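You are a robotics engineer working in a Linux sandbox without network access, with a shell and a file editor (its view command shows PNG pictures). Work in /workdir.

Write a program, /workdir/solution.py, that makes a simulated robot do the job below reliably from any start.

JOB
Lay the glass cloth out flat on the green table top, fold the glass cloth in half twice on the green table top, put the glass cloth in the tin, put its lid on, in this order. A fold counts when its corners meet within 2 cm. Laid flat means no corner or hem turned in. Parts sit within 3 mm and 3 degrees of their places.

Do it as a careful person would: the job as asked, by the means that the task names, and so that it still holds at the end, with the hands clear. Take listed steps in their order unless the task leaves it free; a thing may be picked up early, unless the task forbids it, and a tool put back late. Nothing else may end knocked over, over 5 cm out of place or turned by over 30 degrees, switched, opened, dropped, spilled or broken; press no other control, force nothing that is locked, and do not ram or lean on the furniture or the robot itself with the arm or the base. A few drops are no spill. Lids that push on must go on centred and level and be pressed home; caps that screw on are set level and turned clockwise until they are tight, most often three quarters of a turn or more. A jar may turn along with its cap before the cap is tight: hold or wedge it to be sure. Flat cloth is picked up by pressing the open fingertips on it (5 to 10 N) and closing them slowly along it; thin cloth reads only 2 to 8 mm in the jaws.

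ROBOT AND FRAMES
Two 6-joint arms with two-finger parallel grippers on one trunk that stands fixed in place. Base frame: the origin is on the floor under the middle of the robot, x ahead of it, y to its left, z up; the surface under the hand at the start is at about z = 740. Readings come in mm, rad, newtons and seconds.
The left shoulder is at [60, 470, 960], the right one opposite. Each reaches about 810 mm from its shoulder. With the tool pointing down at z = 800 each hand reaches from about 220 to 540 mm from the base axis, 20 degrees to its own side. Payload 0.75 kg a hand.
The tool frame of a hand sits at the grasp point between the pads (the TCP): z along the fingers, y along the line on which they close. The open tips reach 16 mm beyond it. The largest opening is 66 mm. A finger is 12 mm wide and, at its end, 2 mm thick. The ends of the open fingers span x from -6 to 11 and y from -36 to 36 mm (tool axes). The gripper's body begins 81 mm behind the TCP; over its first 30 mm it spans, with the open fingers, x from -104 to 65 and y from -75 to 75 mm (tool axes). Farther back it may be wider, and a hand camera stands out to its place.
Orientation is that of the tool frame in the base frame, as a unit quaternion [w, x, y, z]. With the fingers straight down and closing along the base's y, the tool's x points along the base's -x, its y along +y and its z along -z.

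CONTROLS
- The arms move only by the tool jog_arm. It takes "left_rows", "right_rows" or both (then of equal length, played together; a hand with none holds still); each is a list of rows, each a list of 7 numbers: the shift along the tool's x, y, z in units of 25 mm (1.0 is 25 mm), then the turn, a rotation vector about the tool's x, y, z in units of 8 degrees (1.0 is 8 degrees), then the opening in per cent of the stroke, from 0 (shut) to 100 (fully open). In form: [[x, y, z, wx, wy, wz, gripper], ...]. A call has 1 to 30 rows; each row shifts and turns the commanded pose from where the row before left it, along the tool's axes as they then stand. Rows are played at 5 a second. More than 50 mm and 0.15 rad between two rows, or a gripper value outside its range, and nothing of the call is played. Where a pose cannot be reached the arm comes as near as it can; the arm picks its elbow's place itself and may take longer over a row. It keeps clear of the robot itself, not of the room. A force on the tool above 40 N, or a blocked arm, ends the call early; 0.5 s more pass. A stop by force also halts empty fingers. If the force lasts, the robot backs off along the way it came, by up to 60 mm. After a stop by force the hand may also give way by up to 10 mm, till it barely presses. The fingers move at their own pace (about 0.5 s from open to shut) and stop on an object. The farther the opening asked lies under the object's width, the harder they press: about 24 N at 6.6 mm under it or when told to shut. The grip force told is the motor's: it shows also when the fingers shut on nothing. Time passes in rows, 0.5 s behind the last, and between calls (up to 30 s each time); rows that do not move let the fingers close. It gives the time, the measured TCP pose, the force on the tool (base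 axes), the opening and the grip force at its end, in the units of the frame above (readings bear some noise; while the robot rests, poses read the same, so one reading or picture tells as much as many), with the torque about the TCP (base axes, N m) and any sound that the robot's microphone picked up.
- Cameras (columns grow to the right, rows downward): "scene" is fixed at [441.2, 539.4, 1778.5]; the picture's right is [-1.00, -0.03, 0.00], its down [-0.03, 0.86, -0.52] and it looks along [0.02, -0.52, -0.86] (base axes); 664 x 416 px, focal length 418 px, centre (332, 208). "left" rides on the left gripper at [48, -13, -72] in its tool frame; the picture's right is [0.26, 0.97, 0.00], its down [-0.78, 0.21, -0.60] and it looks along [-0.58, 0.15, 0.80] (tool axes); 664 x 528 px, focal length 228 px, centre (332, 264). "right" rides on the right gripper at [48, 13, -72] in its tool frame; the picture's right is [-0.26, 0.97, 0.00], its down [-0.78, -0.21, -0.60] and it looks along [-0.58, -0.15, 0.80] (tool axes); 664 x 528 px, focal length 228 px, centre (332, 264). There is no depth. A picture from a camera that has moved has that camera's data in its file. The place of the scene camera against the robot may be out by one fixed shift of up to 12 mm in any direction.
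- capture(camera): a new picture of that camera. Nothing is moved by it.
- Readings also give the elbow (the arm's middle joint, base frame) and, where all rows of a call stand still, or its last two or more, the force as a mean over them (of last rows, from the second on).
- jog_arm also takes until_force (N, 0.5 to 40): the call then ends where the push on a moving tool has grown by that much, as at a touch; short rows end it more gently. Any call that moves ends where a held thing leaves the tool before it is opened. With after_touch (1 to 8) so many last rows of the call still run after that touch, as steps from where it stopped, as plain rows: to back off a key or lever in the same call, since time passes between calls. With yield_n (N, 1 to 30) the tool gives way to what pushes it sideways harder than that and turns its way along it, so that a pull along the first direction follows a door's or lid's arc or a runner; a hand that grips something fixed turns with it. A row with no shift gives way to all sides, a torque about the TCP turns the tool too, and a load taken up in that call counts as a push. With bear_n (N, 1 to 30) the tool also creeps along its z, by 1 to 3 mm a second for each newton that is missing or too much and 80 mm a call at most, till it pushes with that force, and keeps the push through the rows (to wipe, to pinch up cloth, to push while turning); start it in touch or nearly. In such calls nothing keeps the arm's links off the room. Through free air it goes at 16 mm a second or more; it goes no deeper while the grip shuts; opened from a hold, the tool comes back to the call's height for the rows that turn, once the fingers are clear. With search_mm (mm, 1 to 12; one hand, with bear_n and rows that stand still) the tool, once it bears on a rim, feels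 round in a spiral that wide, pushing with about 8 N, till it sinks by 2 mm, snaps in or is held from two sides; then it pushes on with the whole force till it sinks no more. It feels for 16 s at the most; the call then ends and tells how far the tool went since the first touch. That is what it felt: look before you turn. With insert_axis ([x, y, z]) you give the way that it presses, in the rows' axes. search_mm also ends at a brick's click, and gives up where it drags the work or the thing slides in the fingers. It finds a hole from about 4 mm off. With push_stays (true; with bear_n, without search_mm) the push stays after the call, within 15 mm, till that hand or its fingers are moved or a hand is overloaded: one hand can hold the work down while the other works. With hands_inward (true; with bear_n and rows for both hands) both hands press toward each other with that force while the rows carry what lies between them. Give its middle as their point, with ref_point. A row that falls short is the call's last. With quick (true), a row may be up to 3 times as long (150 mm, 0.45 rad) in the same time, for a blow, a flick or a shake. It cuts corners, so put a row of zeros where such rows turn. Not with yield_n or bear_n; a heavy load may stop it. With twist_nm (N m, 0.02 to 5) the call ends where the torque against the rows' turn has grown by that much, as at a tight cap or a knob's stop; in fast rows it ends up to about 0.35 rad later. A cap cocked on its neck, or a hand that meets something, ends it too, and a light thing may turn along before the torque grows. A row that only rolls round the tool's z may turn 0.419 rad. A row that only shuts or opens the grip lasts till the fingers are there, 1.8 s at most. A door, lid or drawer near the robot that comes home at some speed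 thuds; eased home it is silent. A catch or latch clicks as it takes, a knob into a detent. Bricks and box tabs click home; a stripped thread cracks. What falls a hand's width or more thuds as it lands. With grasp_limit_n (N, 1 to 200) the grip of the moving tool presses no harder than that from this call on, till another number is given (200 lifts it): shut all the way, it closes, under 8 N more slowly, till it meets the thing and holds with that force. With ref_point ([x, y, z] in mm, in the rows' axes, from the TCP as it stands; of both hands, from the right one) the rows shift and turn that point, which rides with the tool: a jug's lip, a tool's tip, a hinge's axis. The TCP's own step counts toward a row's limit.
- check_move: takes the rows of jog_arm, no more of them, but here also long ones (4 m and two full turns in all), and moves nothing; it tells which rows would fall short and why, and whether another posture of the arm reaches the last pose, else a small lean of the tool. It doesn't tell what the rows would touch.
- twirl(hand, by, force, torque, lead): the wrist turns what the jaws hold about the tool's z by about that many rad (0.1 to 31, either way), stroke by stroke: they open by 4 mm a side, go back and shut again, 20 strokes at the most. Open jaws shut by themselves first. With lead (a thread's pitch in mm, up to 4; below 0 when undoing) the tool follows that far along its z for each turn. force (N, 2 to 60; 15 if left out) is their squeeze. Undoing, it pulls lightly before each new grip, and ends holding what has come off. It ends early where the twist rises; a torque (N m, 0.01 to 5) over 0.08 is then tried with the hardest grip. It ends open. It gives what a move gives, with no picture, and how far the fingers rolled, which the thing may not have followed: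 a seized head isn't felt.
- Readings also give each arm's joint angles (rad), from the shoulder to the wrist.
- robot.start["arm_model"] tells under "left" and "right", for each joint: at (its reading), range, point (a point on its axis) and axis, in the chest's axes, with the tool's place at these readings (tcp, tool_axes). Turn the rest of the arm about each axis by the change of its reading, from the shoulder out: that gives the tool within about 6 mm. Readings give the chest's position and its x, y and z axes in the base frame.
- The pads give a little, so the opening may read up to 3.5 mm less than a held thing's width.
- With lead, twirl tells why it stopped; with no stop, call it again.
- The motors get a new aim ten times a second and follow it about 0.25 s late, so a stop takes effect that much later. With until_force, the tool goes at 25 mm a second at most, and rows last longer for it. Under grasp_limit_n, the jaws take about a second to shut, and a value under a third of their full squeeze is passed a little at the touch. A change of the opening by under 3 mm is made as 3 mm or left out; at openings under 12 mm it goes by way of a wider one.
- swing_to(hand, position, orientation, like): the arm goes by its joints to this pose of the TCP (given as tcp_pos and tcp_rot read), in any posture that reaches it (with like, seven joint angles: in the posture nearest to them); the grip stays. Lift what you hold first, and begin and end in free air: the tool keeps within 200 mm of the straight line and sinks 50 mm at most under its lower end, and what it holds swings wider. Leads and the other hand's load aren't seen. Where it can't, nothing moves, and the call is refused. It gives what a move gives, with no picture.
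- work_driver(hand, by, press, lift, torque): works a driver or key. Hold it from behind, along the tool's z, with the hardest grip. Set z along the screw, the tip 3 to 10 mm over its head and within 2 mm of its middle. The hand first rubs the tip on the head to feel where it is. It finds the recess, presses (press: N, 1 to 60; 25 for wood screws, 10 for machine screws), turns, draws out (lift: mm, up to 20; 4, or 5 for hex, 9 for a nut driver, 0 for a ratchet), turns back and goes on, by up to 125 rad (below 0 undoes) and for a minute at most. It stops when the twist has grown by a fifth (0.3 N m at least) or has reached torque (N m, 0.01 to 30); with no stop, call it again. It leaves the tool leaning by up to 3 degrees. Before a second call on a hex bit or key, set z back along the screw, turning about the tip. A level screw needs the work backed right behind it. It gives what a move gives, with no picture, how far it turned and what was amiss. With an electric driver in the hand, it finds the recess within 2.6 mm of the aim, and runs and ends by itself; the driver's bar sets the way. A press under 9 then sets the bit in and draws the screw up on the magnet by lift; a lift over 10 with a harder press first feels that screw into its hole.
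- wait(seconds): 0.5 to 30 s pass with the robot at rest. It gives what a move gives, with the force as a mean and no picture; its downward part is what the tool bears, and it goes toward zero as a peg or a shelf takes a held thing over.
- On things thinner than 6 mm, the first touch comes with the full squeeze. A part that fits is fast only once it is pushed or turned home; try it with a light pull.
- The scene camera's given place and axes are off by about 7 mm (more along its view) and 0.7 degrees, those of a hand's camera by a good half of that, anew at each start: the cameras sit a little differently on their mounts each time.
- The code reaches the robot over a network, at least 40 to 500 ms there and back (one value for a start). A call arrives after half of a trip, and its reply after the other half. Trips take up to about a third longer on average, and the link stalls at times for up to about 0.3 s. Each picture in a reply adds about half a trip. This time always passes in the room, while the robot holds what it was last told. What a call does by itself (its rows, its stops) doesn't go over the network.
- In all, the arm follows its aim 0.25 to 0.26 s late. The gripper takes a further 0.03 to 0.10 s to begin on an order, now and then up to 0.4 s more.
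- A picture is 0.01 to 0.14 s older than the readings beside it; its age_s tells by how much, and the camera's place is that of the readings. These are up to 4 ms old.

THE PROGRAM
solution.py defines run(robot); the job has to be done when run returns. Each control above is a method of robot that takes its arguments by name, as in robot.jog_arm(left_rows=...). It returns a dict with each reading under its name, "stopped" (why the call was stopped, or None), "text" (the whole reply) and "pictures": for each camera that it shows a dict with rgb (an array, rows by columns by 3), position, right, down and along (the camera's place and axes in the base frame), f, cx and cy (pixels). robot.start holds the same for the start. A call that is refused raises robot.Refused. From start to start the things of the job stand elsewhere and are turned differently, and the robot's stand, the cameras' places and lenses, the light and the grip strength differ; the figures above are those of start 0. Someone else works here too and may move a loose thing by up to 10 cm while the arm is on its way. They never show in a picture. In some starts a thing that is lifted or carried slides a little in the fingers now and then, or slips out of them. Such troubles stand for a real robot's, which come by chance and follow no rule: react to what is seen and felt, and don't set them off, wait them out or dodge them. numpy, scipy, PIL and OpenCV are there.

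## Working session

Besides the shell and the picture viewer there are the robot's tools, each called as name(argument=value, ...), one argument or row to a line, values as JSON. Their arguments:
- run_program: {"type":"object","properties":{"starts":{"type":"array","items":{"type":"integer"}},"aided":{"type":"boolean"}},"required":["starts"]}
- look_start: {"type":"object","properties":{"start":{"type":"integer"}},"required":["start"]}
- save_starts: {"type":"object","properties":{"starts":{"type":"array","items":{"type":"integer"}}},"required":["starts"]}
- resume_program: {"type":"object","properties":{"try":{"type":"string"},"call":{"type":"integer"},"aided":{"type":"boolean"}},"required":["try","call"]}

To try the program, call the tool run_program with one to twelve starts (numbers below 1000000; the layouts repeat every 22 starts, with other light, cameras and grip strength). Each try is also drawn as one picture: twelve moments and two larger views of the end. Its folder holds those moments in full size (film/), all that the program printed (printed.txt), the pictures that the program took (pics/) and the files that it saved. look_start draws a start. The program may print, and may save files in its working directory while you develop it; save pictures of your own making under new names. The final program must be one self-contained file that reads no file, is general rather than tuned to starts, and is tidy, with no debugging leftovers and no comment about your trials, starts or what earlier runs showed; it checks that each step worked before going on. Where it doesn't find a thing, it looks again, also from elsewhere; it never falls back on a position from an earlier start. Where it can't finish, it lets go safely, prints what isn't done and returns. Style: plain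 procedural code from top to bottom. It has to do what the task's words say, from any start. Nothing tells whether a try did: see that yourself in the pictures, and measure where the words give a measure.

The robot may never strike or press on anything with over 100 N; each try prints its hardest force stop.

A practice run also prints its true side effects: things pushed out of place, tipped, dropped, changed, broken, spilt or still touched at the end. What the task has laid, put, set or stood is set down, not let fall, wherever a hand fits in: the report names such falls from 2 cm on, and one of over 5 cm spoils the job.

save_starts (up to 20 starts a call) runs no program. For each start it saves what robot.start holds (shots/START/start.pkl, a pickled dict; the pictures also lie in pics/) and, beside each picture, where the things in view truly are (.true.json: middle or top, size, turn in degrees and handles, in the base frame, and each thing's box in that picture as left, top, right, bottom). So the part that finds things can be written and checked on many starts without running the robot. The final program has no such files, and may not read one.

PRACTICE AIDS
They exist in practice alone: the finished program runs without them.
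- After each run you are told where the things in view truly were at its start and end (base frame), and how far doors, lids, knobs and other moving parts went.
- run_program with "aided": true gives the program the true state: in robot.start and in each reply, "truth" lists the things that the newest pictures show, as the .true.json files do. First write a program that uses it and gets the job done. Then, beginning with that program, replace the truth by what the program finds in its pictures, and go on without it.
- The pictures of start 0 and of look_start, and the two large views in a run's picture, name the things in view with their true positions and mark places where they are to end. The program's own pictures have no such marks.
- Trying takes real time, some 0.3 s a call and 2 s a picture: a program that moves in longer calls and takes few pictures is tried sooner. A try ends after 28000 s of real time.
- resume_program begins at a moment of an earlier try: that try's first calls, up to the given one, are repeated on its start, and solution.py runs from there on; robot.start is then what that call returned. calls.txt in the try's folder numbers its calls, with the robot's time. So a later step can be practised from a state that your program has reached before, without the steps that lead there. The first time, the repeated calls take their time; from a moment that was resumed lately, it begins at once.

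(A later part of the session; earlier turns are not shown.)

```bash
cd /workdir; ls dev dev/parts; wc -l dev/parts/*; cat dev/build.sh
```

```text
dev:
build.sh
c1.py
c2.py
c3.py
c4.py
c5.py
c6.py
cp.py
cq.py
curl.py
cz.py
dbg.py
dep.py
dl.py
e1.py
e2.py
e3.py
e4.py
ears.py
ed.py
f1.py
f2.py
fake.py
lay.py
lg.sh
lib0.py
m.py
mv.py
off.py
parts
parts_v1
parts_v10
parts_v11
parts_v12
parts_v13
parts_v14
parts_v15
parts_v2
parts_v3
parts_v4
parts_v5
parts_v6
parts_v7
parts_v8
parts_v9
pat.py
pin.py
pp.py
rel.py
roll.py
rounds.py
seq.py
sol.py
summ.py
sv.py
t1.py
t10.py
t11.py
t12.py
t13.py
t2.py
t3.py
t4.py
t9.py
tc.py
tin.py
v1.py
x1.py
x10.py
x11.py
x12.py
x13.py
x14.py
x15.py
x16.py
x17.py
x18.py
x19.py
x2.py
x20.py
x21.py
x22.py
x23.py
x24.py
x25.py
x26.py
x27.py
x28.py
x3.py
x4.py
x5.py
x6.py
x7.py
x8.py
x9.py
xb.py
zq.py

dev/parts:
p1.py
p2.py
p3.py
p4.py
p5.py
p6.py
p7.py
p9.py
  408 dev/parts/p1.py
  243 dev/parts/p2.py
  132 dev/parts/p3.py
  168 dev/parts/p4.py
  624 dev/parts/p5.py
  228 dev/parts/p6.py
  223 dev/parts/p7.py
   89 dev/parts/p9.py
 2115 total
#!/bin/bash
# build.sh [final|extra.py]
cd /workdir
if [ "$1" = final ]; then cat dev/parts/p*.py | grep -v '#D$' > solution.py
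else cat dev/parts/p*.py dev/dbg.py $1 > solution.py; fi
cp solution.py dev/sol.py; python3 -c "import ast;ast.parse(open('solution.py').read())"
```

```bash
cd /workdir; cat dev/parts/p1*; cat dev/parts/p2*
```

```text
"""Lay the glass cloth flat, fold it twice, put it in the tin and put the lid on.

Lengths are in mm and angles in degrees; places are in the base frame. The pose
of a hand is the point between its fingertips together with the tool's axes.
"""
from itertools import product

import cv2
import numpy as np
from scipy.ndimage import gaussian_filter1d, map_coordinates
from scipy.optimize import least_squares
from scipy.spatial.transform import Rotation

HANDS = ("left", "right")
SIDE = {"left": 1.0, "right": -1.0}
OTHER = {"left": "right", "right": "left"}
UP = np.array([0.0, 0.0, 1.0])

# The arms and their grippers.
UPPER_ARM, FOREARM, WRIST_TO_TCP = 305.9, 300.0, 200.0
STROKE = 66.0
TIP = np.array([4.0, 0.0, 16.0])
GRIPPER_HULL = np.array([[x, s * y, z] for s in (1, -1) for x, y, z in (
    (56, 27, -64), (68, 27, -80), (20, 75, -81), (-20, 75, -81),
    (-104, 25, -81), (-132, 25, -105), (18, 54, -40), (-18, 54, -40))], float)
FINGER_HULL = np.array([[4, y, z] for y in (-16, 16) for z in (16, -24)], float)
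GRIPPER_BALLS = np.array([
    (0, 0, -5, 20), (0, 22, -50, 20), (0, -22, -50, 20), (58, 0, -76, 32), (-50, 0, -118, 20),
    (-102, 0, -116, 33), (0, 0, -130, 38), (0, 0, -165, 40), (0, 0, -200, 45),
    *((0, y, -95, 22) for y in (-60, -30, 0, 30, 60))], float)
BALL_RADII = np.r_[GRIPPER_BALLS[:, 3], np.full(5, 48.0)]
STAND_FRONT, STAND_TOP = 184.0, 865.0

# The things of the job.
TABLE = 740.0
CLOTH, STRIPE, STRIPE_PITCH, PLY = 346.0, 8.0, 43.7, 1.1
TIN_HALF, TIN_RIM = 112.7, 790.0
LID_HALF, LID_PLATE, KNOB_TOP, KNOB_WIDTH = 114.0, 751.0, 774.0, 24.0

state = {}


class Unfinished(Exception):
    """A step of the job cannot be done."""


# ---------------------------------------------------------------- geometry

def unit(v):
    return np.asarray(v, float) / (np.linalg.norm(v, axis=-1, keepdims=True) + 1e-9)


def dot(a, b):
    return (a * b).sum(axis=-1)


def distance(a, b):
    return np.linalg.norm(np.subtract(a, b), axis=-1)


def at(xy, z):
    return np.array([xy[0], xy[1], z], float)


def direction(angle):
    return np.array([np.cos(np.radians(angle)), np.sin(np.radians(angle))])


def bearing(v):
    return np.degrees(np.arctan2(v[1], v[0]))


def wrapped(angle, period=360.0):
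    return (angle + period / 2) % period - period / 2


def about_z(angle):
    return Rotation.from_euler("z", angle, degrees=True).as_matrix()


def tool_axes(heading, tilt=0.0, roll=0.0):
    """Fingers down, leaning by tilt toward heading and closing across it; roll leans them sideways."""
    angles = np.stack(np.broadcast_arrays(heading, roll, np.negative(tilt)), axis=-1)
    return Rotation.from_euler("ZXY", angles, degrees=True).as_matrix() @ np.diag([-1.0, 1.0, -1.0])


def heading_of(axes):
    return bearing(axes[:, 1]) - 90


def angle_between(axes, other):
    return np.degrees(np.arccos(np.clip(((axes * other).sum(axis=(-1, -2)) - 1) / 2, -1, 1)))


# ---------------------------------------------------------------- arm model

def azimuth(hand, place):
    return bearing(np.asarray(place)[:2] - state["shoulder"][hand][:2])


def joint_lines(hand, tcp, axes):
    """Axis and a point on it for each of the six joints, from the shoulder out."""
    shoulder, fingers = state["shoulder"][hand], axes[..., 2]
    wrist = tcp - WRIST_TO_TCP * fingers
    arm = wrist - shoulder
    out, span = unit(arm * [1, 1, 0]), np.linalg.norm(arm, axis=-1)
    cosine = (span ** 2 + UPPER_ARM ** 2 - FOREARM ** 2) / (2 * span * UPPER_ARM)
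    rise = (np.arctan2(arm[..., 2], dot(arm, out)) + np.arccos(np.minimum(cosine, 1.0)))[..., None]
    elbow = shoulder + UPPER_ARM * (np.cos(rise) * out + np.sin(rise) * UP)
    forearm, across = unit(wrist - elbow), np.cross(UP, out)
    return [(UP, shoulder), (across, shoulder), (across, elbow), (forearm, wrist),
            (unit(np.cross(forearm, fingers)), wrist), (fingers, wrist)]


def wrist_roll(hand, tip, axes):
    bend = joint_lines(hand, tip - axes @ TIP, axes)[4][0]
    return np.degrees(np.arctan2(dot(bend, axes[..., 0]), dot(bend, axes[..., 1])))


def within_reach(hand, tip, axes, margin=0.0):
    lines = joint_lines(hand, tip - axes @ TIP, axes)
    (_, shoulder), (across, _), (_, elbow), (forearm, wrist), (bend, _), (fingers, _) = lines
    return ((distance(wrist, shoulder) < 586 - margin) & (elbow[..., 2] > shoulder[2] + 60)
            & (dot(forearm, fingers) > -0.5) & (dot(forearm, fingers) < 0.975)
            & (dot(bend, across) > 0.25) & (np.abs(wrist_roll(hand, tip, axes)) < 150))


def misalignment(lines, offsets):
    """Rigid motion of the tool that results from offsets of the joint readings."""
    turn, shift = np.eye(3), np.zeros(3)
    for (axis, point), offset in list(zip(lines, offsets))[::-1]:
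        step = cv2.Rodrigues(np.radians(offset) * axis)[0]
        turn, shift = step @ turn, step @ (shift - point) + point
    return turn, shift


def read_pose(hand):
    w, x, y, z = state["readings"][hand + "_tcp_rot"]
    return (np.array(state["readings"][hand + "_tcp_pos"], float),
            Rotation.from_quat([x, y, z, w]).as_matrix())


def corrected(hand, tcp, axes):
    turn, shift = misalignment(joint_lines(hand, tcp, axes), state["offsets"][hand])
    return turn @ (tcp + axes @ TIP) + shift, turn @ axes


def pose_of(hand):
    """Where the fingertips truly are."""
    return corrected(hand, *read_pose(hand))


def aim_of(hand):
    """Where the fingertips were last sent."""
    return corrected(hand, *state["aim"][hand])


def as_read(hand, tip, axes):
    """The readings at which the fingertips truly have this pose."""
    tcp, read = tip - axes @ TIP, axes
    for _ in range(4):
        turn, shift = misalignment(joint_lines(hand, tcp, read), state["offsets"][hand])
        tcp, read = turn.T @ (tip - axes @ TIP - shift), turn.T @ axes
    return tcp, read


def turn_between(hand, start, end):
    """The turn from one pose to another (in tool axes) that does not pass the wrist's stop."""
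    turn = Rotation.from_matrix(start[1].T @ end[1]).as_rotvec()
    (base, roll), (last_base, last_roll) = (
        (azimuth(hand, tip), wrapped(heading_of(axes) - azimuth(hand, tip)))
        for tip, axes in (start[:2], end[:2]))
    swing = wrapped(last_base - base) + last_roll - roll
    if abs(swing) > 100 and swing * (start[1] @ turn)[2] < 0:
        turn -= 2 * np.pi * unit(turn)
    return turn


def on_gripper(tip, axes, points):
    """Where points given in the tool's frame are."""
    return tip + (points - TIP) @ np.swapaxes(axes, -1, -2)


def clear_of_things(tip, axes):
    """Whether the gripper stays off the table, the stand and the tin's walls."""
    body, fingers = on_gripper(tip, axes, GRIPPER_HULL), on_gripper(tip, axes, FINGER_HULL)
    blocked = (body[..., 2] < TABLE + 20) | (body[..., 0] < STAND_FRONT) & (body[..., 2] < STAND_TOP)
    blocked = blocked.any(axis=-1)
    for points, inside in ((body, 0), (fingers, TIN_HALF - 12)) if "tin" in state else ():
        off_centre = square_distance(points[..., :2], state["tin"])
        blocked |= ((off_centre > inside) & (off_centre < TIN_HALF + 12)
                    & (points[..., 2] < TIN_RIM + 10)).any(axis=-1)
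    return ~blocked


def square_distance(points, place):
    """Half the side of the square about place (x, y, yaw) on which each point lies."""
    return np.abs((points - place[:2]) @ about_z(place[2])[:2, :2]).max(axis=-1)


def least_tilt(hand, tip, heading, low=0, high=45, margin=0.0):
    """The most upright tilt with which the hand gets there, or None."""
    for tilt in range(low, high + 1, 3):
        axes = tool_axes(heading, tilt)
        if within_reach(hand, tip, axes, margin):
            return tilt if clear_of_things(tip, axes) else None
    return None


def arm_balls(hand, tip, axes):
    """The centres of balls with BALL_RADII that cover the gripper and the forearm."""
    (_, elbow), (_, wrist) = joint_lines(hand, tip - axes @ TIP, axes)[2:4]
    return np.concatenate([on_gripper(tip, axes, GRIPPER_BALLS[:, :3]),
                           np.linspace(wrist, elbow, 6, axis=-2)[..., 1:, :]], axis=-2)


def gap_between(one, other):
    """The free space between two arms given as balls; one may be a stack of them."""
    return (distance(one[..., None, :], other) - BALL_RADII[:, None] - BALL_RADII).min(axis=(-1, -2))


def postures(hand, tip, candidates, costs, margin=0.0):
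    """Those of the candidate axes with which a hand can be at tip and their costs, cheapest first."""
    usable = within_reach(hand, tip, candidates, margin) & clear_of_things(tip, candidates)
    order = np.flatnonzero(usable & np.isfinite(costs))
    order = order[np.argsort(costs[order])][:500]
    return candidates[order], costs[order]


def keep_apart(tips, ways):
    """The cheapest postures in which the hands don't touch, as (axes by hand, cost), or None."""
    if not all(len(costs) for _, costs in ways.values()):
        return None
    if len(ways) == 1:
        (hand, (candidates, costs)), = ways.items()
        return {hand: candidates[0]}, costs[0]
    (left, left_costs), (right, right_costs) = ways["left"], ways["right"]
    left_balls = arm_balls("left", tips["left"], left)
    best, least = None, np.inf
    for axes, cost, balls in zip(right, right_costs, arm_balls("right", tips["right"], right)):
        count = np.searchsorted(left_costs, least - cost)
        if count == 0:
            break
        gaps = gap_between(left_balls[:count], balls)
        totals = np.where(gaps > 20, cost + left_costs[:count] + 1.5 * np.maximum(40 - gaps, 0), np.inf)
        if totals.min() < least:
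            best, least = {"left": left[np.argmin(totals)], "right": axes}, totals.min()
    return best and (best, least)


# ---------------------------------------------------------------- moving

def grip_width(hand):
    return state["readings"][hand + "_grip_width"]


def follow(paths, speed=240.0, rest=0, **options):
    """Take hands through their waypoints (tip, axes, opening); None keeps a value.

    The hands' paths have equally many waypoints and are played together.
    Returns False if the motion was stopped early.
    """
    rows = {hand: [] for hand in paths}
    for waypoints in zip(*paths.values()):
        legs, count = {}, 1
        for hand, (tip, axes, opening) in zip(paths, waypoints):
            last_tip, last_axes = aim_of(hand)
            start = state["aim"][hand]
            goal = start if tip is None and axes is None else as_read(
                hand, last_tip if tip is None else np.asarray(tip, float), last_axes if axes is None else axes)
            shift = goal[0] - start[0]
            turn = turn_between(hand, start, goal)
            count = max(count, int(np.linalg.norm(shift) / (speed / 5)) + 1,
                        int(np.degrees(np.linalg.norm(turn)) / 8.4) + 1)
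            legs[hand] = (start[1], shift, turn)
            state["aim"][hand] = goal
            if opening is not None:
                state["opening"][hand] = min(100.0, 100.0 * opening / STROKE)
        for hand, (axes, shift, turn) in legs.items():
            for _ in range(count):
                row = [*(axes.T @ shift / count / 25), *(np.degrees(turn) / count / 8)]
                rows[hand].append([round(float(v), 5) for v in row + [state["opening"][hand]]])
                axes = axes @ cv2.Rodrigues(turn / count)[0]
    for hand in rows:
        rows[hand] += [[0.0] * 6 + [float(state["opening"][hand])]] * rest
    arrived = True
    for first in range(0, len(next(iter(rows.values()))), 30):
        batch = {hand + "_rows": rows[hand][first:first + 30] for hand in rows}
        reply = state["readings"] = state["robot"].jog_arm(**batch, **options)
        arrived = not reply["stopped"] and "out of reach" not in reply["text"]
        if not arrived:
            break
    if not arrived or any(distance(read_pose(hand)[0], state["aim"][hand][0]) > 45 for hand in paths):
        note("LOST", reply["stopped"], [(h, read_pose(h)[0], state["aim"][h][0]) for h in paths], [l for l in reply["text"].split("\n") if not l.startswith(("left_", "right_", "chest", "time", "truth"))][:3])  #D
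        lose_aim(paths)
        arrived = False
    trace(paths)  #D
    return arrived


def lose_aim(hands):
    """After a motion that ended early, all that is known of the hands' aims is where they are."""
    for hand in hands:
        state["aim"][hand] = read_pose(hand)
        state["adrift"].add(hand)


def regain_aim(hand):
    """Send a hand in free air to its aim outright, so that later steps start from a known pose."""
    tcp, axes = state["aim"][hand]
    try:
        state["readings"] = state["robot"].swing_to(
            hand=hand, position=tcp.tolist(), like=[*state["readings"][hand + "_joint angles"][:-1], 0.0],
            orientation=np.roll(Rotation.from_matrix(axes).as_quat(), 1).tolist())
        state["adrift"].discard(hand)
    except state["robot"].Refused as refusal:
        note("REFUSED", refusal)  #D
        lose_aim([hand])


def move(goals, speed=240.0, rest=0, **options):
    return follow({hand: [goal] for hand, goal in goals.items()}, speed, rest, **options)


def set_grip(hands, opening):
    """Open or shut the fingers; if a stop halts them on the way, they are told again."""
    return any(move({hand: (None, None, opening) for hand in hands}, rest=1) for _ in range(3))


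def come_down(hand, tip, axes, tolerance):
    """Lower a hand onto a pose in free air, which friction and weight hold it off.

    Each descent comes the same way and allows for what the last one missed by.
    """
    aim, aside = tip + 5 * UP, at(8 * direction(azimuth(hand, tip) + 90), 0)
    for _ in range(5):
        follow({hand: [(aim + aside + 30 * UP, axes, None), (aim + 14 * UP, None, None), (aim, None, None)]},
               speed=80, rest=2)
        miss = tip - pose_of(hand)[0]
        note("came down", miss)  #D
        if np.linalg.norm(miss * [1, 1, 0.5]) < tolerance:
            return
        aim = aim + np.clip(miss, -12, 12)


def parking(hand):
    """A pose back over the stand, out of the scene camera's view of the table."""
    return np.array([150.0, SIDE[hand] * 200, 930.0]), tool_axes(-SIDE[hand] * 70), STROKE


def drawn_in(hand, tip, axes):
    """The tip, or if the arm can't stretch so far, a point that much nearer the shoulder."""
    inward = at(unit(state["shoulder"][hand][:2] - tip[:2]), 0)
    return next((tip + step * inward for step in range(0, 90, 10)
                 if within_reach(hand, tip + step * inward, axes)), tip)


def route(hand, start, goal, height):
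    """Waypoints from one pose to another by way of that height."""
    far = distance(goal[0][:2], start[0][:2]) > 60
    rise, over = (drawn_in(hand, at(tip, max(tip[2], height)), axes) if far else tip
                  for tip, axes in (start[:2], goal[:2]))
    return [(rise, start[1], None), (over, *goal[1:]), goal]


def crowding(stages, height):
    """How badly the arms get in each other's way if they go to these goals in turn."""
    poses, total = {hand: aim_of(hand) for hand in HANDS}, 0.0
    for goals in stages:
        paths = {hand: route(hand, poses[hand], goals[hand], height) for hand in goals}
        for leg in range(3):
            ends = dict(poses, **{hand: paths[hand][leg][:2] for hand in goals})
            for share in np.linspace(0.125, 1, 8):
                balls = []
                for hand in HANDS:
                    (tip, axes), end = poses[hand], ends[hand][0]
                    turn = cv2.Rodrigues(share * turn_between(hand, poses[hand], ends[hand]))[0]
                    balls.append(arm_balls(hand, tip + share * (end - tip), axes @ turn))
                total += max(14 - gap_between(*balls), 0)
            poses = ends
    return total


def travel(goals, height=880.0):
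    """Go to poses (tip, axes, opening), one hand after the other if they would meet."""
    choices = [[goals]]
    for hand in goals:
        other = OTHER[hand]
        in_turn = [{hand: goals[hand]}] + ([{other: goals[other]}] if other in goals else [])
        choices += [in_turn, [{other: parking(other)}] + in_turn]
    if crowding(choices[0], height) > 0:
        choices.sort(key=lambda stages: crowding(stages, height) + 3 * len(stages))
        note("crowded", [(len(s), crowding(s, height)) for s in choices])  #D
    for stage in choices[0]:
        if not any(follow({hand: route(hand, aim_of(hand), goal, height + extra)
                           for hand, goal in stage.items()}) for extra in (0, 30)):
            for hand in stage:
                if aim_of(hand)[0][2] > TABLE + 130 and state["opening"][hand] > 0:
                    state["aim"][hand] = as_read(hand, *parking(hand)[:2])
                    regain_aim(hand)
            return False
        for hand in state["adrift"] & set(stage):
            regain_aim(hand)
    return True


def park(hands):
    return travel({hand: parking(hand) for hand in hands}, height=920.0)

# ---------------------------------------------------------------- pictures

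def colour_classes(shot):
    """Sort the pixels into green table, blue tinware and white or red cloth."""
    smooth = cv2.GaussianBlur(shot["rgb"].astype(np.float32), (0, 0), 0.7)
    log = np.log(smooth + 6)
    green = log[..., 1] - (log[..., 0] + log[..., 2]) / 2
    blue = log[..., 2] - log[..., 0]
    table = (green > 0.14) & (smooth[..., 1] > 70)
    if shot["camera"] not in state["table colour"] or table.mean() > 0.2:
        state["table colour"][shot["camera"]] = [
            np.median(channel[table]) for channel in (green, blue, smooth[..., 1])]
    green0, blue0, light = state["table colour"][shot["camera"]]
    shot["smooth"], shot["light"] = smooth, light
    shot["green"] = (green > green0 - 0.11) & (smooth[..., 1] > 0.2 * light)
    shot["blue"] = ~shot["green"] & (blue > blue0 + 0.14) & (smooth[..., 2] > 0.12 * light)
    shot["white"] = ~shot["green"] & (blue < blue0 + 0.06) & (smooth.max(axis=2) > 0.55 * light)
    red = log[..., 0] - log[..., 1]
    shot["red"] = np.clip(red - np.median(red[shot["white"]]) if shot["white"].any() else red, 0, 0.5)


def prepare(camera, picture):
    shot = {"camera": camera, "rgb": picture["rgb"], "f": picture["f"],
            "centre": np.array([picture["cx"], picture["cy"]], float),
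            "position": np.array(picture["position"], float),
            "axes": np.array([picture[k] for k in ("right", "down", "along")], float).T}
    colour_classes(shot)
    if camera in HANDS:
        shot["tcp"], shot["tool"] = read_pose(camera)
        shot["lines"] = joint_lines(camera, shot["tcp"], shot["tool"])
        if grip_width(camera) > 60:
            measure_mount(shot)
    return shot


def snap(camera):
    reply = state["robot"].capture(camera=camera)
    record(camera, reply)  #D
    return prepare(camera, reply["pictures"][camera])


def camera_pose(shot):
    """The calibrated place and axes of the camera that took the picture."""
    camera = shot["camera"]
    offsets = state["offsets"][camera]
    if camera == "scene":
        turn = cv2.Rodrigues(np.radians(offsets[3:]))[0]
        return shot["position"] + offsets[:3], turn @ shot["axes"]
    turn, shift = misalignment(shot["lines"], offsets)
    position = shot["position"] + shot["tool"] @ state["mount"][camera]
    return turn @ position + shift, turn @ shot["axes"]


def project(shot, points, camera=None):
    position, axes = camera or camera_pose(shot)
    seen = (points - position) @ axes
    return seen[..., :2] / np.maximum(seen[..., 2:], 1.0) * shot["f"] + shot["centre"]


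def on_plane(shot, pixels, z):
    """Where the rays through these pixels meet the level plane at height z."""
    position, axes = camera_pose(shot)
    flat = (np.atleast_2d(pixels) - shot["centre"]) / shot["f"]
    rays = np.c_[flat, np.ones(len(flat))] @ axes.T
    return position[:2] + rays[:, :2] * (z - position[2]) / np.minimum(rays[:, 2:], -0.05)


def measure_mount(shot):
    """Learn how the camera sits on its hand from the open fingertips in the picture."""
    hand = shot["camera"]
    half = grip_width(hand) / 2 + 0.5
    tips = shot["tcp"] + np.array([[8.6, half, 16.7], [8.6, -half, 16.7]]) @ shot["tool"].T

    def seen_with(mount):
        return project(shot, tips, (shot["position"] + shot["tool"] @ mount, shot["axes"]))

    nominal, found = seen_with(np.zeros(3)), []
    for pixel, opposite in zip(nominal, nominal[::-1]):
        left, top = (pixel - 32).astype(int)
        window = shot["smooth"][top:top + 65, left:left + 65].max(axis=2)
        dark, bright = np.percentile(window, [6, 65])
        if dark > 0.6 * bright:
            return
        rows, cols = np.nonzero(largest_blob(window < (dark + bright) / 2))
        end = np.argmax(0.6 * np.sign(opposite[0] - pixel[0]) * cols - rows)
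        if min(cols[end], rows[end], 64 - cols[end]) < 3:
            return
        found.append([left + cols[end] + 0.5, top + rows[end] + 0.5])
    fit = least_squares(lambda mount: (seen_with(mount) - found).ravel(), np.zeros(3))
    if np.abs(fit.fun).max() < 2 and np.linalg.norm(fit.x) < 14:
        state["mounts seen"][hand].append(fit.x)
        state["mount"][hand] = np.median(state["mounts seen"][hand], axis=0)


def largest_blob(mask):
    count, labels, stats, _ = cv2.connectedComponentsWithStats(mask.astype(np.uint8))
    return labels == 1 + np.argmax(stats[1:, 4]) if count > 1 else mask


def outlines(mask):
    found, _ = cv2.findContours(mask.astype(np.uint8), cv2.RETR_EXTERNAL, cv2.CHAIN_APPROX_NONE)
    return sorted((c[:, 0] for c in found), key=cv2.contourArea, reverse=True)


def viewpoint(hand, target, standoff, heading=None, low=0):
    """A pose from which the hand's camera sees the target clear of the fingers."""
    headings = [azimuth(hand, target)] if heading is None else [heading, azimuth(hand, target)]
    for heading in headings:
        for tilt in range(low, 66, 3):
            axes = tool_axes(heading, tilt)
            lens = target - standoff * axes @ unit([-0.085, 0.0, 1.0])
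            tip = lens + axes @ (TIP - [48.0, 0.0, -72.0])
            if within_reach(hand, tip, axes):
                return tip, axes, STROKE
    raise Unfinished("a place is too far off to look at")


# ---------------------------------------------------------------- tin and lid

def solid(kind, place, lift=0.0):
    """Corners of the tin or of the lid's plate, standing at place (x, y, yaw)."""
    if kind == "tin":
        quarter, levels = [(TIN_HALF - 4.5, TIN_HALF), (TIN_HALF, TIN_HALF - 4.5)], (TABLE, TIN_RIM)
    else:
        quarter, levels = [(LID_HALF, LID_HALF)], (LID_PLATE - 2, LID_PLATE + 0.5)
    corners = np.array([[sx * x, sy * y, z + lift] for x, y in quarter
                        for sx in (1, -1) for sy in (1, -1) for z in levels])
    return corners @ about_z(place[2]).T + at(place, 0)


def hull_distance(corners, pixels):
    """Signed distance of each pixel from the convex outline of the corners."""
    hull = corners[cv2.convexHull(corners.astype(np.float32), returnPoints=False)[:, 0]]
    sides = np.roll(hull, -1, axis=0) - hull
    normals = np.c_[sides[:, 1], -sides[:, 0]] / np.linalg.norm(sides, axis=1)[:, None]
    return (pixels @ normals.T - (normals * hull).sum(axis=1)).max(axis=1)


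def blue_edge(shot, outline):
    """The parts of a blue blob's outline that border on the table, to a fraction of a pixel."""
    along = np.roll(outline, -4, axis=0) - np.roll(outline, 4, axis=0)
    normals = np.c_[-along[:, 1], along[:, 0]] / (np.linalg.norm(along, axis=1)[:, None] + 1e-9)
    probes = outline[:, None] + np.arange(-3, 4.1, 0.5)[:, None] * normals[:, None]
    rows, cols = probes[..., 1], probes[..., 0]
    blueness = shot["smooth"][..., 2] - shot["smooth"][..., 1]
    profile = map_coordinates(blueness, [rows, cols], order=1, mode="nearest")
    inner, outer = profile[:, :2].mean(axis=1), profile[:, -2:].mean(axis=1)
    on_table = map_coordinates(shot["green"].astype(np.uint8), [rows[:, -1], cols[:, -1]], order=0)
    share = np.clip((profile - outer[:, None]) / (inner - outer + 1e-6)[:, None], 0, 1)
    edge = outline + (share.sum(axis=1) * 0.5 - 3.25)[:, None] * normals + 0.5
    return edge[(on_table > 0) & (inner - outer > 15)]


def blue_blobs(shot):
    """The outlines of all blue things in the picture, and their edges against the table."""
    blobs = [c for c in outlines(shot["blue"]) if cv2.contourArea(c) > 150]
    return blobs, np.vstack([np.zeros((0, 2))] + [blue_edge(shot, c) for c in blobs])


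def shows_knob(shot, place):
    """Whether there is something dark where the knob of a lid at this place would be."""
    def brightness(radius, heights):
        probes = np.array([at(place[:2] + radius * direction(angle), z)
                           for angle in range(0, 360, 30) for z in heights])
        return map_coordinates(shot["smooth"][..., 2], project(shot, probes).T[::-1] - 0.5, order=1)

    note("knob", shot["camera"], place, np.percentile(brightness(6, (756, 764, 772)), 30) / np.median(brightness(45, [751])))  #D
    return np.percentile(brightness(6, (756, 764, 772)), 30) < 0.8 * np.median(brightness(45, [751]))


def find(shot, kind, near=None, lift=0.0):
    """Fit the tin or the lid, raised by lift, to the picture. Returns (place, edge pixels) or None."""
    top = lift + (TIN_RIM if kind == "tin" else LID_PLATE)
    blobs, edges = blue_blobs(shot)
    best = None
    for blob in blobs[:4]:
        spread = on_plane(shot, blob, top).astype(np.float32)
        middle, size, yaw = cv2.minAreaRect(spread)
        starts = [np.array([*middle, yaw])] if 120 < max(size) < 400 else []
        if near is not None and np.median(square_distance(spread, near)) < 170:
            starts.append(np.array(near, float))
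        for place in starts:
            for reach in (190, 165):
                edge = edges[square_distance(on_plane(shot, edges, top), place) < reach]
                if len(edge) < 60:
                    break
                edge = edge[::len(edge) // 150 + 1]
                fit = least_squares(lambda p: hull_distance(project(shot, solid(kind, p, lift)), edge),
                                    place, loss="soft_l1", f_scale=0.5)
                place = fit.x
            else:
                scale = np.linalg.norm(camera_pose(shot)[0] - at(place, top)) / shot["f"]
                misfit = np.percentile(np.abs(fit.fun), 70) * scale
                local = (on_plane(shot, edge, top) - place[:2]) @ about_z(place[2])[:2, :2]
                sure = 0.1 < np.mean(np.abs(local[:, 0]) > np.abs(local[:, 1])) < 0.9
                if near is None:
                    likely = shows_knob(shot, place) == (kind == "lid")
                else:
                    likely = np.linalg.norm(place[:2] - near[:2]) < 150
                if sure and likely and misfit < 18 and (best is None or misfit < best[0]):
                    best = (misfit, place, edge[np.abs(fit.fun) * scale < 3 * misfit + 3])
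    note("find", shot["camera"], kind, best and best[:2], best and len(best[2]))  #D
    return best and best[1:]


def calibrate():
    """Fit the scene camera's pose and the joints' offsets to all sightings of tin and lid.

    A sighting is a thing at rest with its edges in pictures from several cameras.
    """
    sightings, cameras = state["sightings"], ("scene",) + HANDS
    spread = np.array([7, 7, 8, 0.45, 0.45, 0.45] + [1.5, 0.6, 0.6, 3.5, 2.5, 4.0] * 2)
    working = {}
    for hand in HANDS:
        tcp = at(state["shoulder"][hand][:2] + 500 * direction(-SIDE[hand] * 40), TABLE + 20)
        working[hand] = tcp, joint_lines(hand, tcp, tool_axes(0))

    def misfits(values):
        state["offsets"].update(zip(cameras, values[:18].reshape(3, 6)))
        terms = [0.3 * values[:18] / spread]
        for hand, (tcp, lines) in working.items():
            turn, shift = misalignment(lines, state["offsets"][hand])
            terms.append(0.3 * (turn @ tcp + shift - tcp) / 4.0)
        for sighting, place in zip(sightings, values[18:].reshape(-1, 3)):
            sighting["place"] = place
            for shot, edge in sighting["views"]:
                error = hull_distance(project(shot, solid(sighting["kind"], place)), edge)
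                terms.append(error / (1 + error ** 2) ** 0.25 * np.sqrt(25 / len(edge)))
        return np.concatenate(terms)

    first = np.concatenate([state["offsets"][c] for c in cameras] + [s["place"] for s in sightings])
    fit = least_squares(misfits, first, max_nfev=25)
    misfits(fit.x)
    note("calibrated", state["offsets"], state["mount"], [s["place"] for s in sightings], fit.cost)  #D


def find_table(shot):
    """The green top's extent: least and greatest x and y."""
    green = cv2.morphologyEx(shot["green"].astype(np.uint8), cv2.MORPH_OPEN, np.ones((5, 5)))
    rim = on_plane(shot, outlines(green)[0] + 0.5, TABLE)
    return np.percentile(rim, [3, 97], axis=0)
```

```bash
cd /workdir; cat dev/parts/p3*; cat dev/parts/p4*
```

```text
# ---------------------------------------------------------------- seeing the cloth

def table_view(shots, centre, half, cell, z=TABLE + 2):
    """A plan of the table about centre, each cell from the picture that sees it best.

    It holds the cloth's outline in steps of 1 mm, counter-clockwise, for each point
    of it whether bare table is seen beside it, and how red the cloth is in each cell.
    """
    steps = np.arange(-half, half + cell / 2, cell)
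    grid = np.dstack(np.meshgrid(centre[0] + steps, centre[1] + steps, [z]))
    best, share, red = np.zeros((3,) + grid.shape[:2])
    picture = np.zeros(grid.shape, np.uint8)  #D
    for shot in shots:
        pixels = (project(shot, grid) - 0.5).astype(np.float32)
        tinware = cv2.morphologyEx(shot["blue"].astype(np.uint8), cv2.MORPH_OPEN, np.ones((7, 7)))
        masks = shot["white"], shot["green"] | (tinware > 0)
        known = cv2.morphologyEx((masks[0] | masks[1]).astype(np.uint8), cv2.MORPH_OPEN, np.ones((3, 3)))
        white, green = (cv2.remap((mask * known).astype(np.float32), pixels, None, cv2.INTER_LINEAR)
                        for mask in masks)
        ray = camera_pose(shot)[0] - grid
        merit = (white + green > 0.8) * ray[..., 2] ** 2 / np.linalg.norm(ray, axis=2) ** 3
        picture[(merit > best) | (best == 0)] = cv2.remap(shot["rgb"], pixels, None, cv2.INTER_LINEAR)[(merit > best) | (best == 0)]  #D
        share = np.where(merit > best, white / (white + green + 1e-6), share)
        red = np.where(merit > best, cv2.remap(shot["red"], pixels, None, cv2.INTER_LINEAR), red)
        best = np.maximum(best, merit)
    on_top = np.all((grid[..., :2] > state["top"][0] + 8) & (grid[..., :2] < state["top"][1] + 3), axis=2)
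    view = {"origin": grid[0, 0, :2], "cell": cell, "known": (best > 0) & on_top, "outline": None}
    view["rgb"] = picture  #D
    cloth = (view["known"] & (share > 0.5)).astype(np.uint8)
    bare = (view["known"] & (share <= 0.5)).astype(np.uint8)
    view["cloth"], view["red"] = cloth.astype(float), cloth * red
    size = 2 * int(1 + 4 / cell) + 1
    cloth = cv2.morphologyEx(cloth, cv2.MORPH_CLOSE, np.ones((size, size))) & (1 - bare)
    blobs = outlines(cloth)
    if not blobs or cv2.contourArea(blobs[0]) * cell ** 2 < 400:
        return view
    ring = blobs[0][::-1]
    seen = cv2.dilate(bare, np.ones((size + 4, size + 4)))[ring[:, 1], ring[:, 0]]
    ring = gaussian_filter1d(view["origin"] + cell * ring, 0.8, axis=0, mode="wrap")
    arc = np.r_[0, np.cumsum(np.linalg.norm(np.diff(ring, axis=0), axis=1))]
    even = np.arange(0.0, arc[-1])
    view["outline"] = np.c_[np.interp(even, arc, ring[:, 0]), np.interp(even, arc, ring[:, 1])]
    view["seen"] = np.interp(even, arc, seen) > 0.5
    moments = cv2.moments(view["outline"].astype(np.float32))
    view["area"] = moments["m00"]
    view["centre"] = np.array([moments["m10"], moments["m01"]]) / moments["m00"]
    return view


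def opening_angles(outline, span):
    """The inner angle at each point of an outline, between the points span mm either side."""
    ahead = np.roll(outline, -span, axis=0) - outline
    behind = np.roll(outline, span, axis=0) - outline
    angles = (bearing(behind.T) - bearing(ahead.T)) % 360
    return angles, bearing(ahead.T) + angles / 2


def corners_of(view, widest=150):
    """The pointed places of the cloth's outline."""
    outline = view["outline"]
    if outline is None:
        return []
    fine, _ = opening_angles(outline, 14)
    middle, inward = opening_angles(outline, 30)
    coarse, _ = opening_angles(outline, 60)
    pointed = (fine + middle) / 2
    corners = []
    for index in np.argsort(pointed):
        if pointed[index] > widest:
            break
        around = np.arange(index - 22, index + 23) % len(outline)
        if pointed[index] <= pointed[around].min() and view["seen"][around[10:-10]].mean() > 0.8:
            corners.append({"place": outline[index], "inward": inward[index], "index": index,
                            "angles": np.array([fine[index], middle[index], coarse[index]])})
    return corners


def redness(view, starts, inward):
    """How red the cloth is, on average, along a line from each of the starts toward that bearing."""
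    points = starts[:, None] + np.arange(6.0, 56.0)[:, None] * direction(inward)
    cells = ((points - view["origin"]) / view["cell"]).T[::-1]
    red, cloth = (map_coordinates(view[key], cells, order=1).sum(axis=0) for key in ("red", "cloth"))
    return red / np.maximum(cloth, 20)


def first_stripe(view, corner, along, across):
    """How far from a corner the stripes begin that cross one of its edges, and how regular they are (0 to 0.7)."""
    steps = np.arange(8.0, 8 + 2 * STRIPE_PITCH)
    red = redness(view, corner + steps[:, None] * along, bearing(across))
    wave = (red - red.mean()) @ np.exp(2j * np.pi * steps / STRIPE_PITCH)
    return np.angle(wave) / (2 * np.pi) * STRIPE_PITCH, abs(wave) / (np.abs(red - red.mean()).sum() + 1e-6)


def depth_inside(view, place, inward):
    """How far a place lies inside the edge of the cloth that has this inward direction, or None."""
    if view["outline"] is None:
        return None
    run = np.array([inward[1], -inward[0]])
    heading = unit(np.roll(view["outline"], -3, axis=0) - np.roll(view["outline"], 3, axis=0))
    offsets = place - view["outline"]
    edge = view["seen"] & (heading @ run > 0.85) & (np.abs(offsets @ run) < 35)
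    return np.median(offsets[edge] @ inward) if edge.sum() > 8 else None


def rectangle(view, angle):
    """The corners of a rectangle of cloth whose far side lies toward about that bearing.

    They are the near left, near right, far right and far left one, each where two sides
    would meet. A corner tells how far the cloth falls short of it and how bent the side after it is.
    """
    outline = view["outline"]
    angle += wrapped(cv2.minAreaRect(outline.astype(np.float32))[2] - angle, 90)
    ends = [np.argmax(outline @ direction(angle + turn)) for turn in (135, 225, 315, 45)]
    lines, bends = [], []
    for first, last in zip(ends, np.roll(ends, -1)):
        side = np.roll(outline, -first, axis=0)[:(last - first) % len(outline)]
        if len(side) < 60:
            return None
        side = side[len(side) // 7:-(len(side) // 7)]
        normal = np.linalg.svd(side - side.mean(axis=0), full_matrices=False)[2][1]
        lines.append(np.r_[normal, side.mean(axis=0) @ normal])
        bends.append(np.abs(side @ normal - lines[-1][2]).max())
    meeting = np.stack([np.roll(lines, 1, axis=0), lines], axis=1)
    if np.abs(np.linalg.det(meeting[..., :2])).min() < 0.7:
        return None
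    places = np.linalg.solve(meeting[..., :2], meeting[..., 2:])[..., 0]
    ahead = np.roll(places, -1, axis=0) - places
    inward = unit(ahead) - np.roll(unit(ahead), 1, axis=0)
    return [{"place": place, "inward": bearing(way), "side": np.linalg.norm(side), "bend": bend,
             "missing": -cv2.pointPolygonTest(outline.astype(np.float32), place.tolist(), True)}
            for place, way, side, bend in zip(places, inward, ahead, bends)]

# ---------------------------------------------------------------- the lid

def locate(kind):
    """The rough place of the tin or lid: from the scene camera, else from the hands."""
    found = find(snap("scene"), kind)
    if not found:
        park(HANDS)
        found = find(snap("scene"), kind)
    for hand in HANDS:
        for y in (350, 150, -50):
            if not found:
                park([OTHER[hand]])
                travel({hand: viewpoint(hand, np.array([450.0, SIDE[hand] * y, TABLE]), 480)})
                found = find(snap(hand), kind)
    if not found:
        raise Unfinished("the %s is nowhere to be seen" % kind)
    return found[0]


def sight(kind, place, cameras):
    """Measure a thing with several cameras at once and calibrate them against it.

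    Returns its place, or None if the first camera does not see it.
    """
    views = []
    for camera in cameras:
        shot = snap(camera)
        found = find(shot, kind, place)
        if found:
            views.append((shot, found[1]))
            place = found[0] if camera == cameras[0] else place
        elif camera == cameras[0]:
            return None
    state["sightings"].append({"kind": kind, "place": place, "views": views})
    calibrate()
    true_thing("tin" if kind == "tin" else "tin lid")  #D
    return state["sightings"][-1]["place"]


def measure_lid(hand, place):
    """Look at the lid from above with one hand and from the side with the other."""
    for _ in range(3):
        target = at(place, LID_PLATE)
        travel({hand: viewpoint(hand, target, 400),
                OTHER[hand]: viewpoint(OTHER[hand], target, 560, low=39)})
        seen = sight("lid", place, (hand, OTHER[hand], "scene"))
        if seen is not None:
            return seen
        place = locate("lid")
    raise Unfinished("the lid cannot be measured")


def measure_tin(place):
    for _ in range(3):
        travel({"right": viewpoint("right", at(place, TIN_RIM), 380)})
        seen = sight("tin", place, ("right",))
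        if seen is not None and np.linalg.norm(seen[:2] - place[:2]) < 45:
            state["tin"] = seen
            return
        place = locate("tin") if seen is None else seen
    raise Unfinished("the tin cannot be measured")


def holds_knob(hand):
    return abs(grip_width(hand) - KNOB_WIDTH) < 4.5


def knob_axes(hand, place):
    """The tool axes with which a hand takes the knob of a lid at that place."""
    heading = azimuth(hand, place)
    tilt = least_tilt(hand, at(place, KNOB_TOP), heading, margin=12)
    if tilt is None:
        raise Unfinished("the lid is out of reach")
    return tool_axes(heading, tilt)


def find_knob(shot, near, lift):
    """Where the knob stands, a hole in the blue of a lid raised by lift, or None."""
    blobs, nesting = cv2.findContours(shot["blue"].astype(np.uint8), cv2.RETR_CCOMP, cv2.CHAIN_APPROX_NONE)
    for blob, (*_, parent) in zip(blobs, nesting[0] if blobs else ()):
        rim = on_plane(shot, blob[:, 0] + 0.5, (LID_PLATE + KNOB_TOP) / 2 + lift + 2)
        middle, size, _ = cv2.minAreaRect(rim.astype(np.float32))
        if parent >= 0 and 20 < min(size) < 33 and max(size) < 55 and distance(middle, near[:2]) < 90:
            return np.array(middle)
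    return None


def take_knob(hand, place, lift=0.0, goal=None):
    """Grip the lid, which lies lift over the table, by its knob, in the posture for a goal. Returns where it lay."""
    for _ in range(5):
        axes, top = knob_axes(hand, place if goal is None else goal), KNOB_TOP + lift
        travel({hand: (at(place, top + 75), axes, STROKE)})
        shot = snap(hand)
        found, knob = find(shot, "lid", place, lift), find_knob(shot, place, lift)
        true_thing("tin lid"); note("knob at", knob)  #D
        if not found and knob is None:
            place = locate("lid")
            continue
        seen = found[0] if found else place
        if knob is not None and distance(knob, seen[:2]) > 8:
            seen = np.r_[knob, seen[2]]
        place, moved = seen, distance(seen[:2], place[:2])
        if moved > 25:
            continue
        tip = at(place, top - 7) + 8 * axes[:, 2]
        come_down(hand, tip, axes, tolerance=2.5)
        set_grip([hand], 0)
        if holds_knob(hand):
            return place
        set_grip([hand], STROKE)
        move({hand: (tip + 90 * UP, axes, STROKE)})
    raise Unfinished("the lid's knob cannot be gripped")


def lid_carried_to(hand, place, goals):
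    """The hand's pose that puts the gripped lid on the first goal (x, y, yaw) within reach."""
    tip, axes = pose_of(hand)
    axes = aim_of(hand)[1]
    for goal in goals:
        turns = wrapped(goal[2] - place[2], 90) + np.array([0, -90, 90])
        wanted = azimuth(hand, goal) - bearing(-axes[:, 0])
        for turn in sorted(turns, key=lambda t: abs(wrapped(t - wanted))):
            end = at(goal, 0) + about_z(turn) @ (tip - at(place, 0)), about_z(turn) @ axes
            if within_reach(hand, *end) and within_reach(hand, end[0] + 30 * UP, end[1]):
                return end
    raise Unfinished("there is no place for the lid within reach")


def shift_lid(hand, place, goals):
    """Move the lid over the table to one of the goals, low enough not to fall."""
    for _ in range(4):
        place = take_knob(hand, place)
        tip, axes = lid_carried_to(hand, place, goals)
        follow({hand: [(aim_of(hand)[0] + 28 * UP, None, None), (tip + 24 * UP, axes, None)]}, speed=150)
        carried = holds_knob(hand)
        if carried:
            move({hand: (tip - 7 * UP, axes, None)}, speed=60)
        set_grip([hand], STROKE)
        move({hand: (tip + 95 * UP, axes, STROKE)})
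        found = find(snap(hand), "lid", at(tip, goals[0][2]))
        true_thing("tin lid")  #D
        place = found[0] if found else locate("lid")
        if np.linalg.norm(place[:2] - tip[:2]) < 25 and abs(wrapped(place[2] - goals[0][2], 90)) < 12:
            return place
    raise Unfinished("the lid cannot be moved")


def beside_tin():
    """The y at which the free part of the table begins."""
    return solid("tin", state["tin"])[:, 1].max()


def make_room():
    """Find the things, choose where the cloth is to lie and put the lid aside."""
    park(HANDS)
    lid, tin = locate("lid"), locate("tin")
    lid = measure_lid("left", lid)
    measure_tin(tin)
    state["top"] = find_table(snap("scene"))
    side = state["top"][1, 1] - LID_HALF - 6
    nearest = beside_tin() + CLOTH / 2 + 40
    state["middle"] = max(nearest, min(0.0, side - LID_HALF - CLOTH / 2 - 42))
    note("top", state["top"], "middle", state["middle"])  #D
    y = min(side, state["middle"] + CLOTH / 2 + LID_HALF + 130)
    if solid("lid", lid)[:, 1].min() < max(state["middle"], 50) + CLOTH / 2 + 60:
        lid = shift_lid("left", lid, [np.array([x, y, 0.0]) for x in (590, 570, 550, 530, 490)])
    state["lid"] = lid
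```

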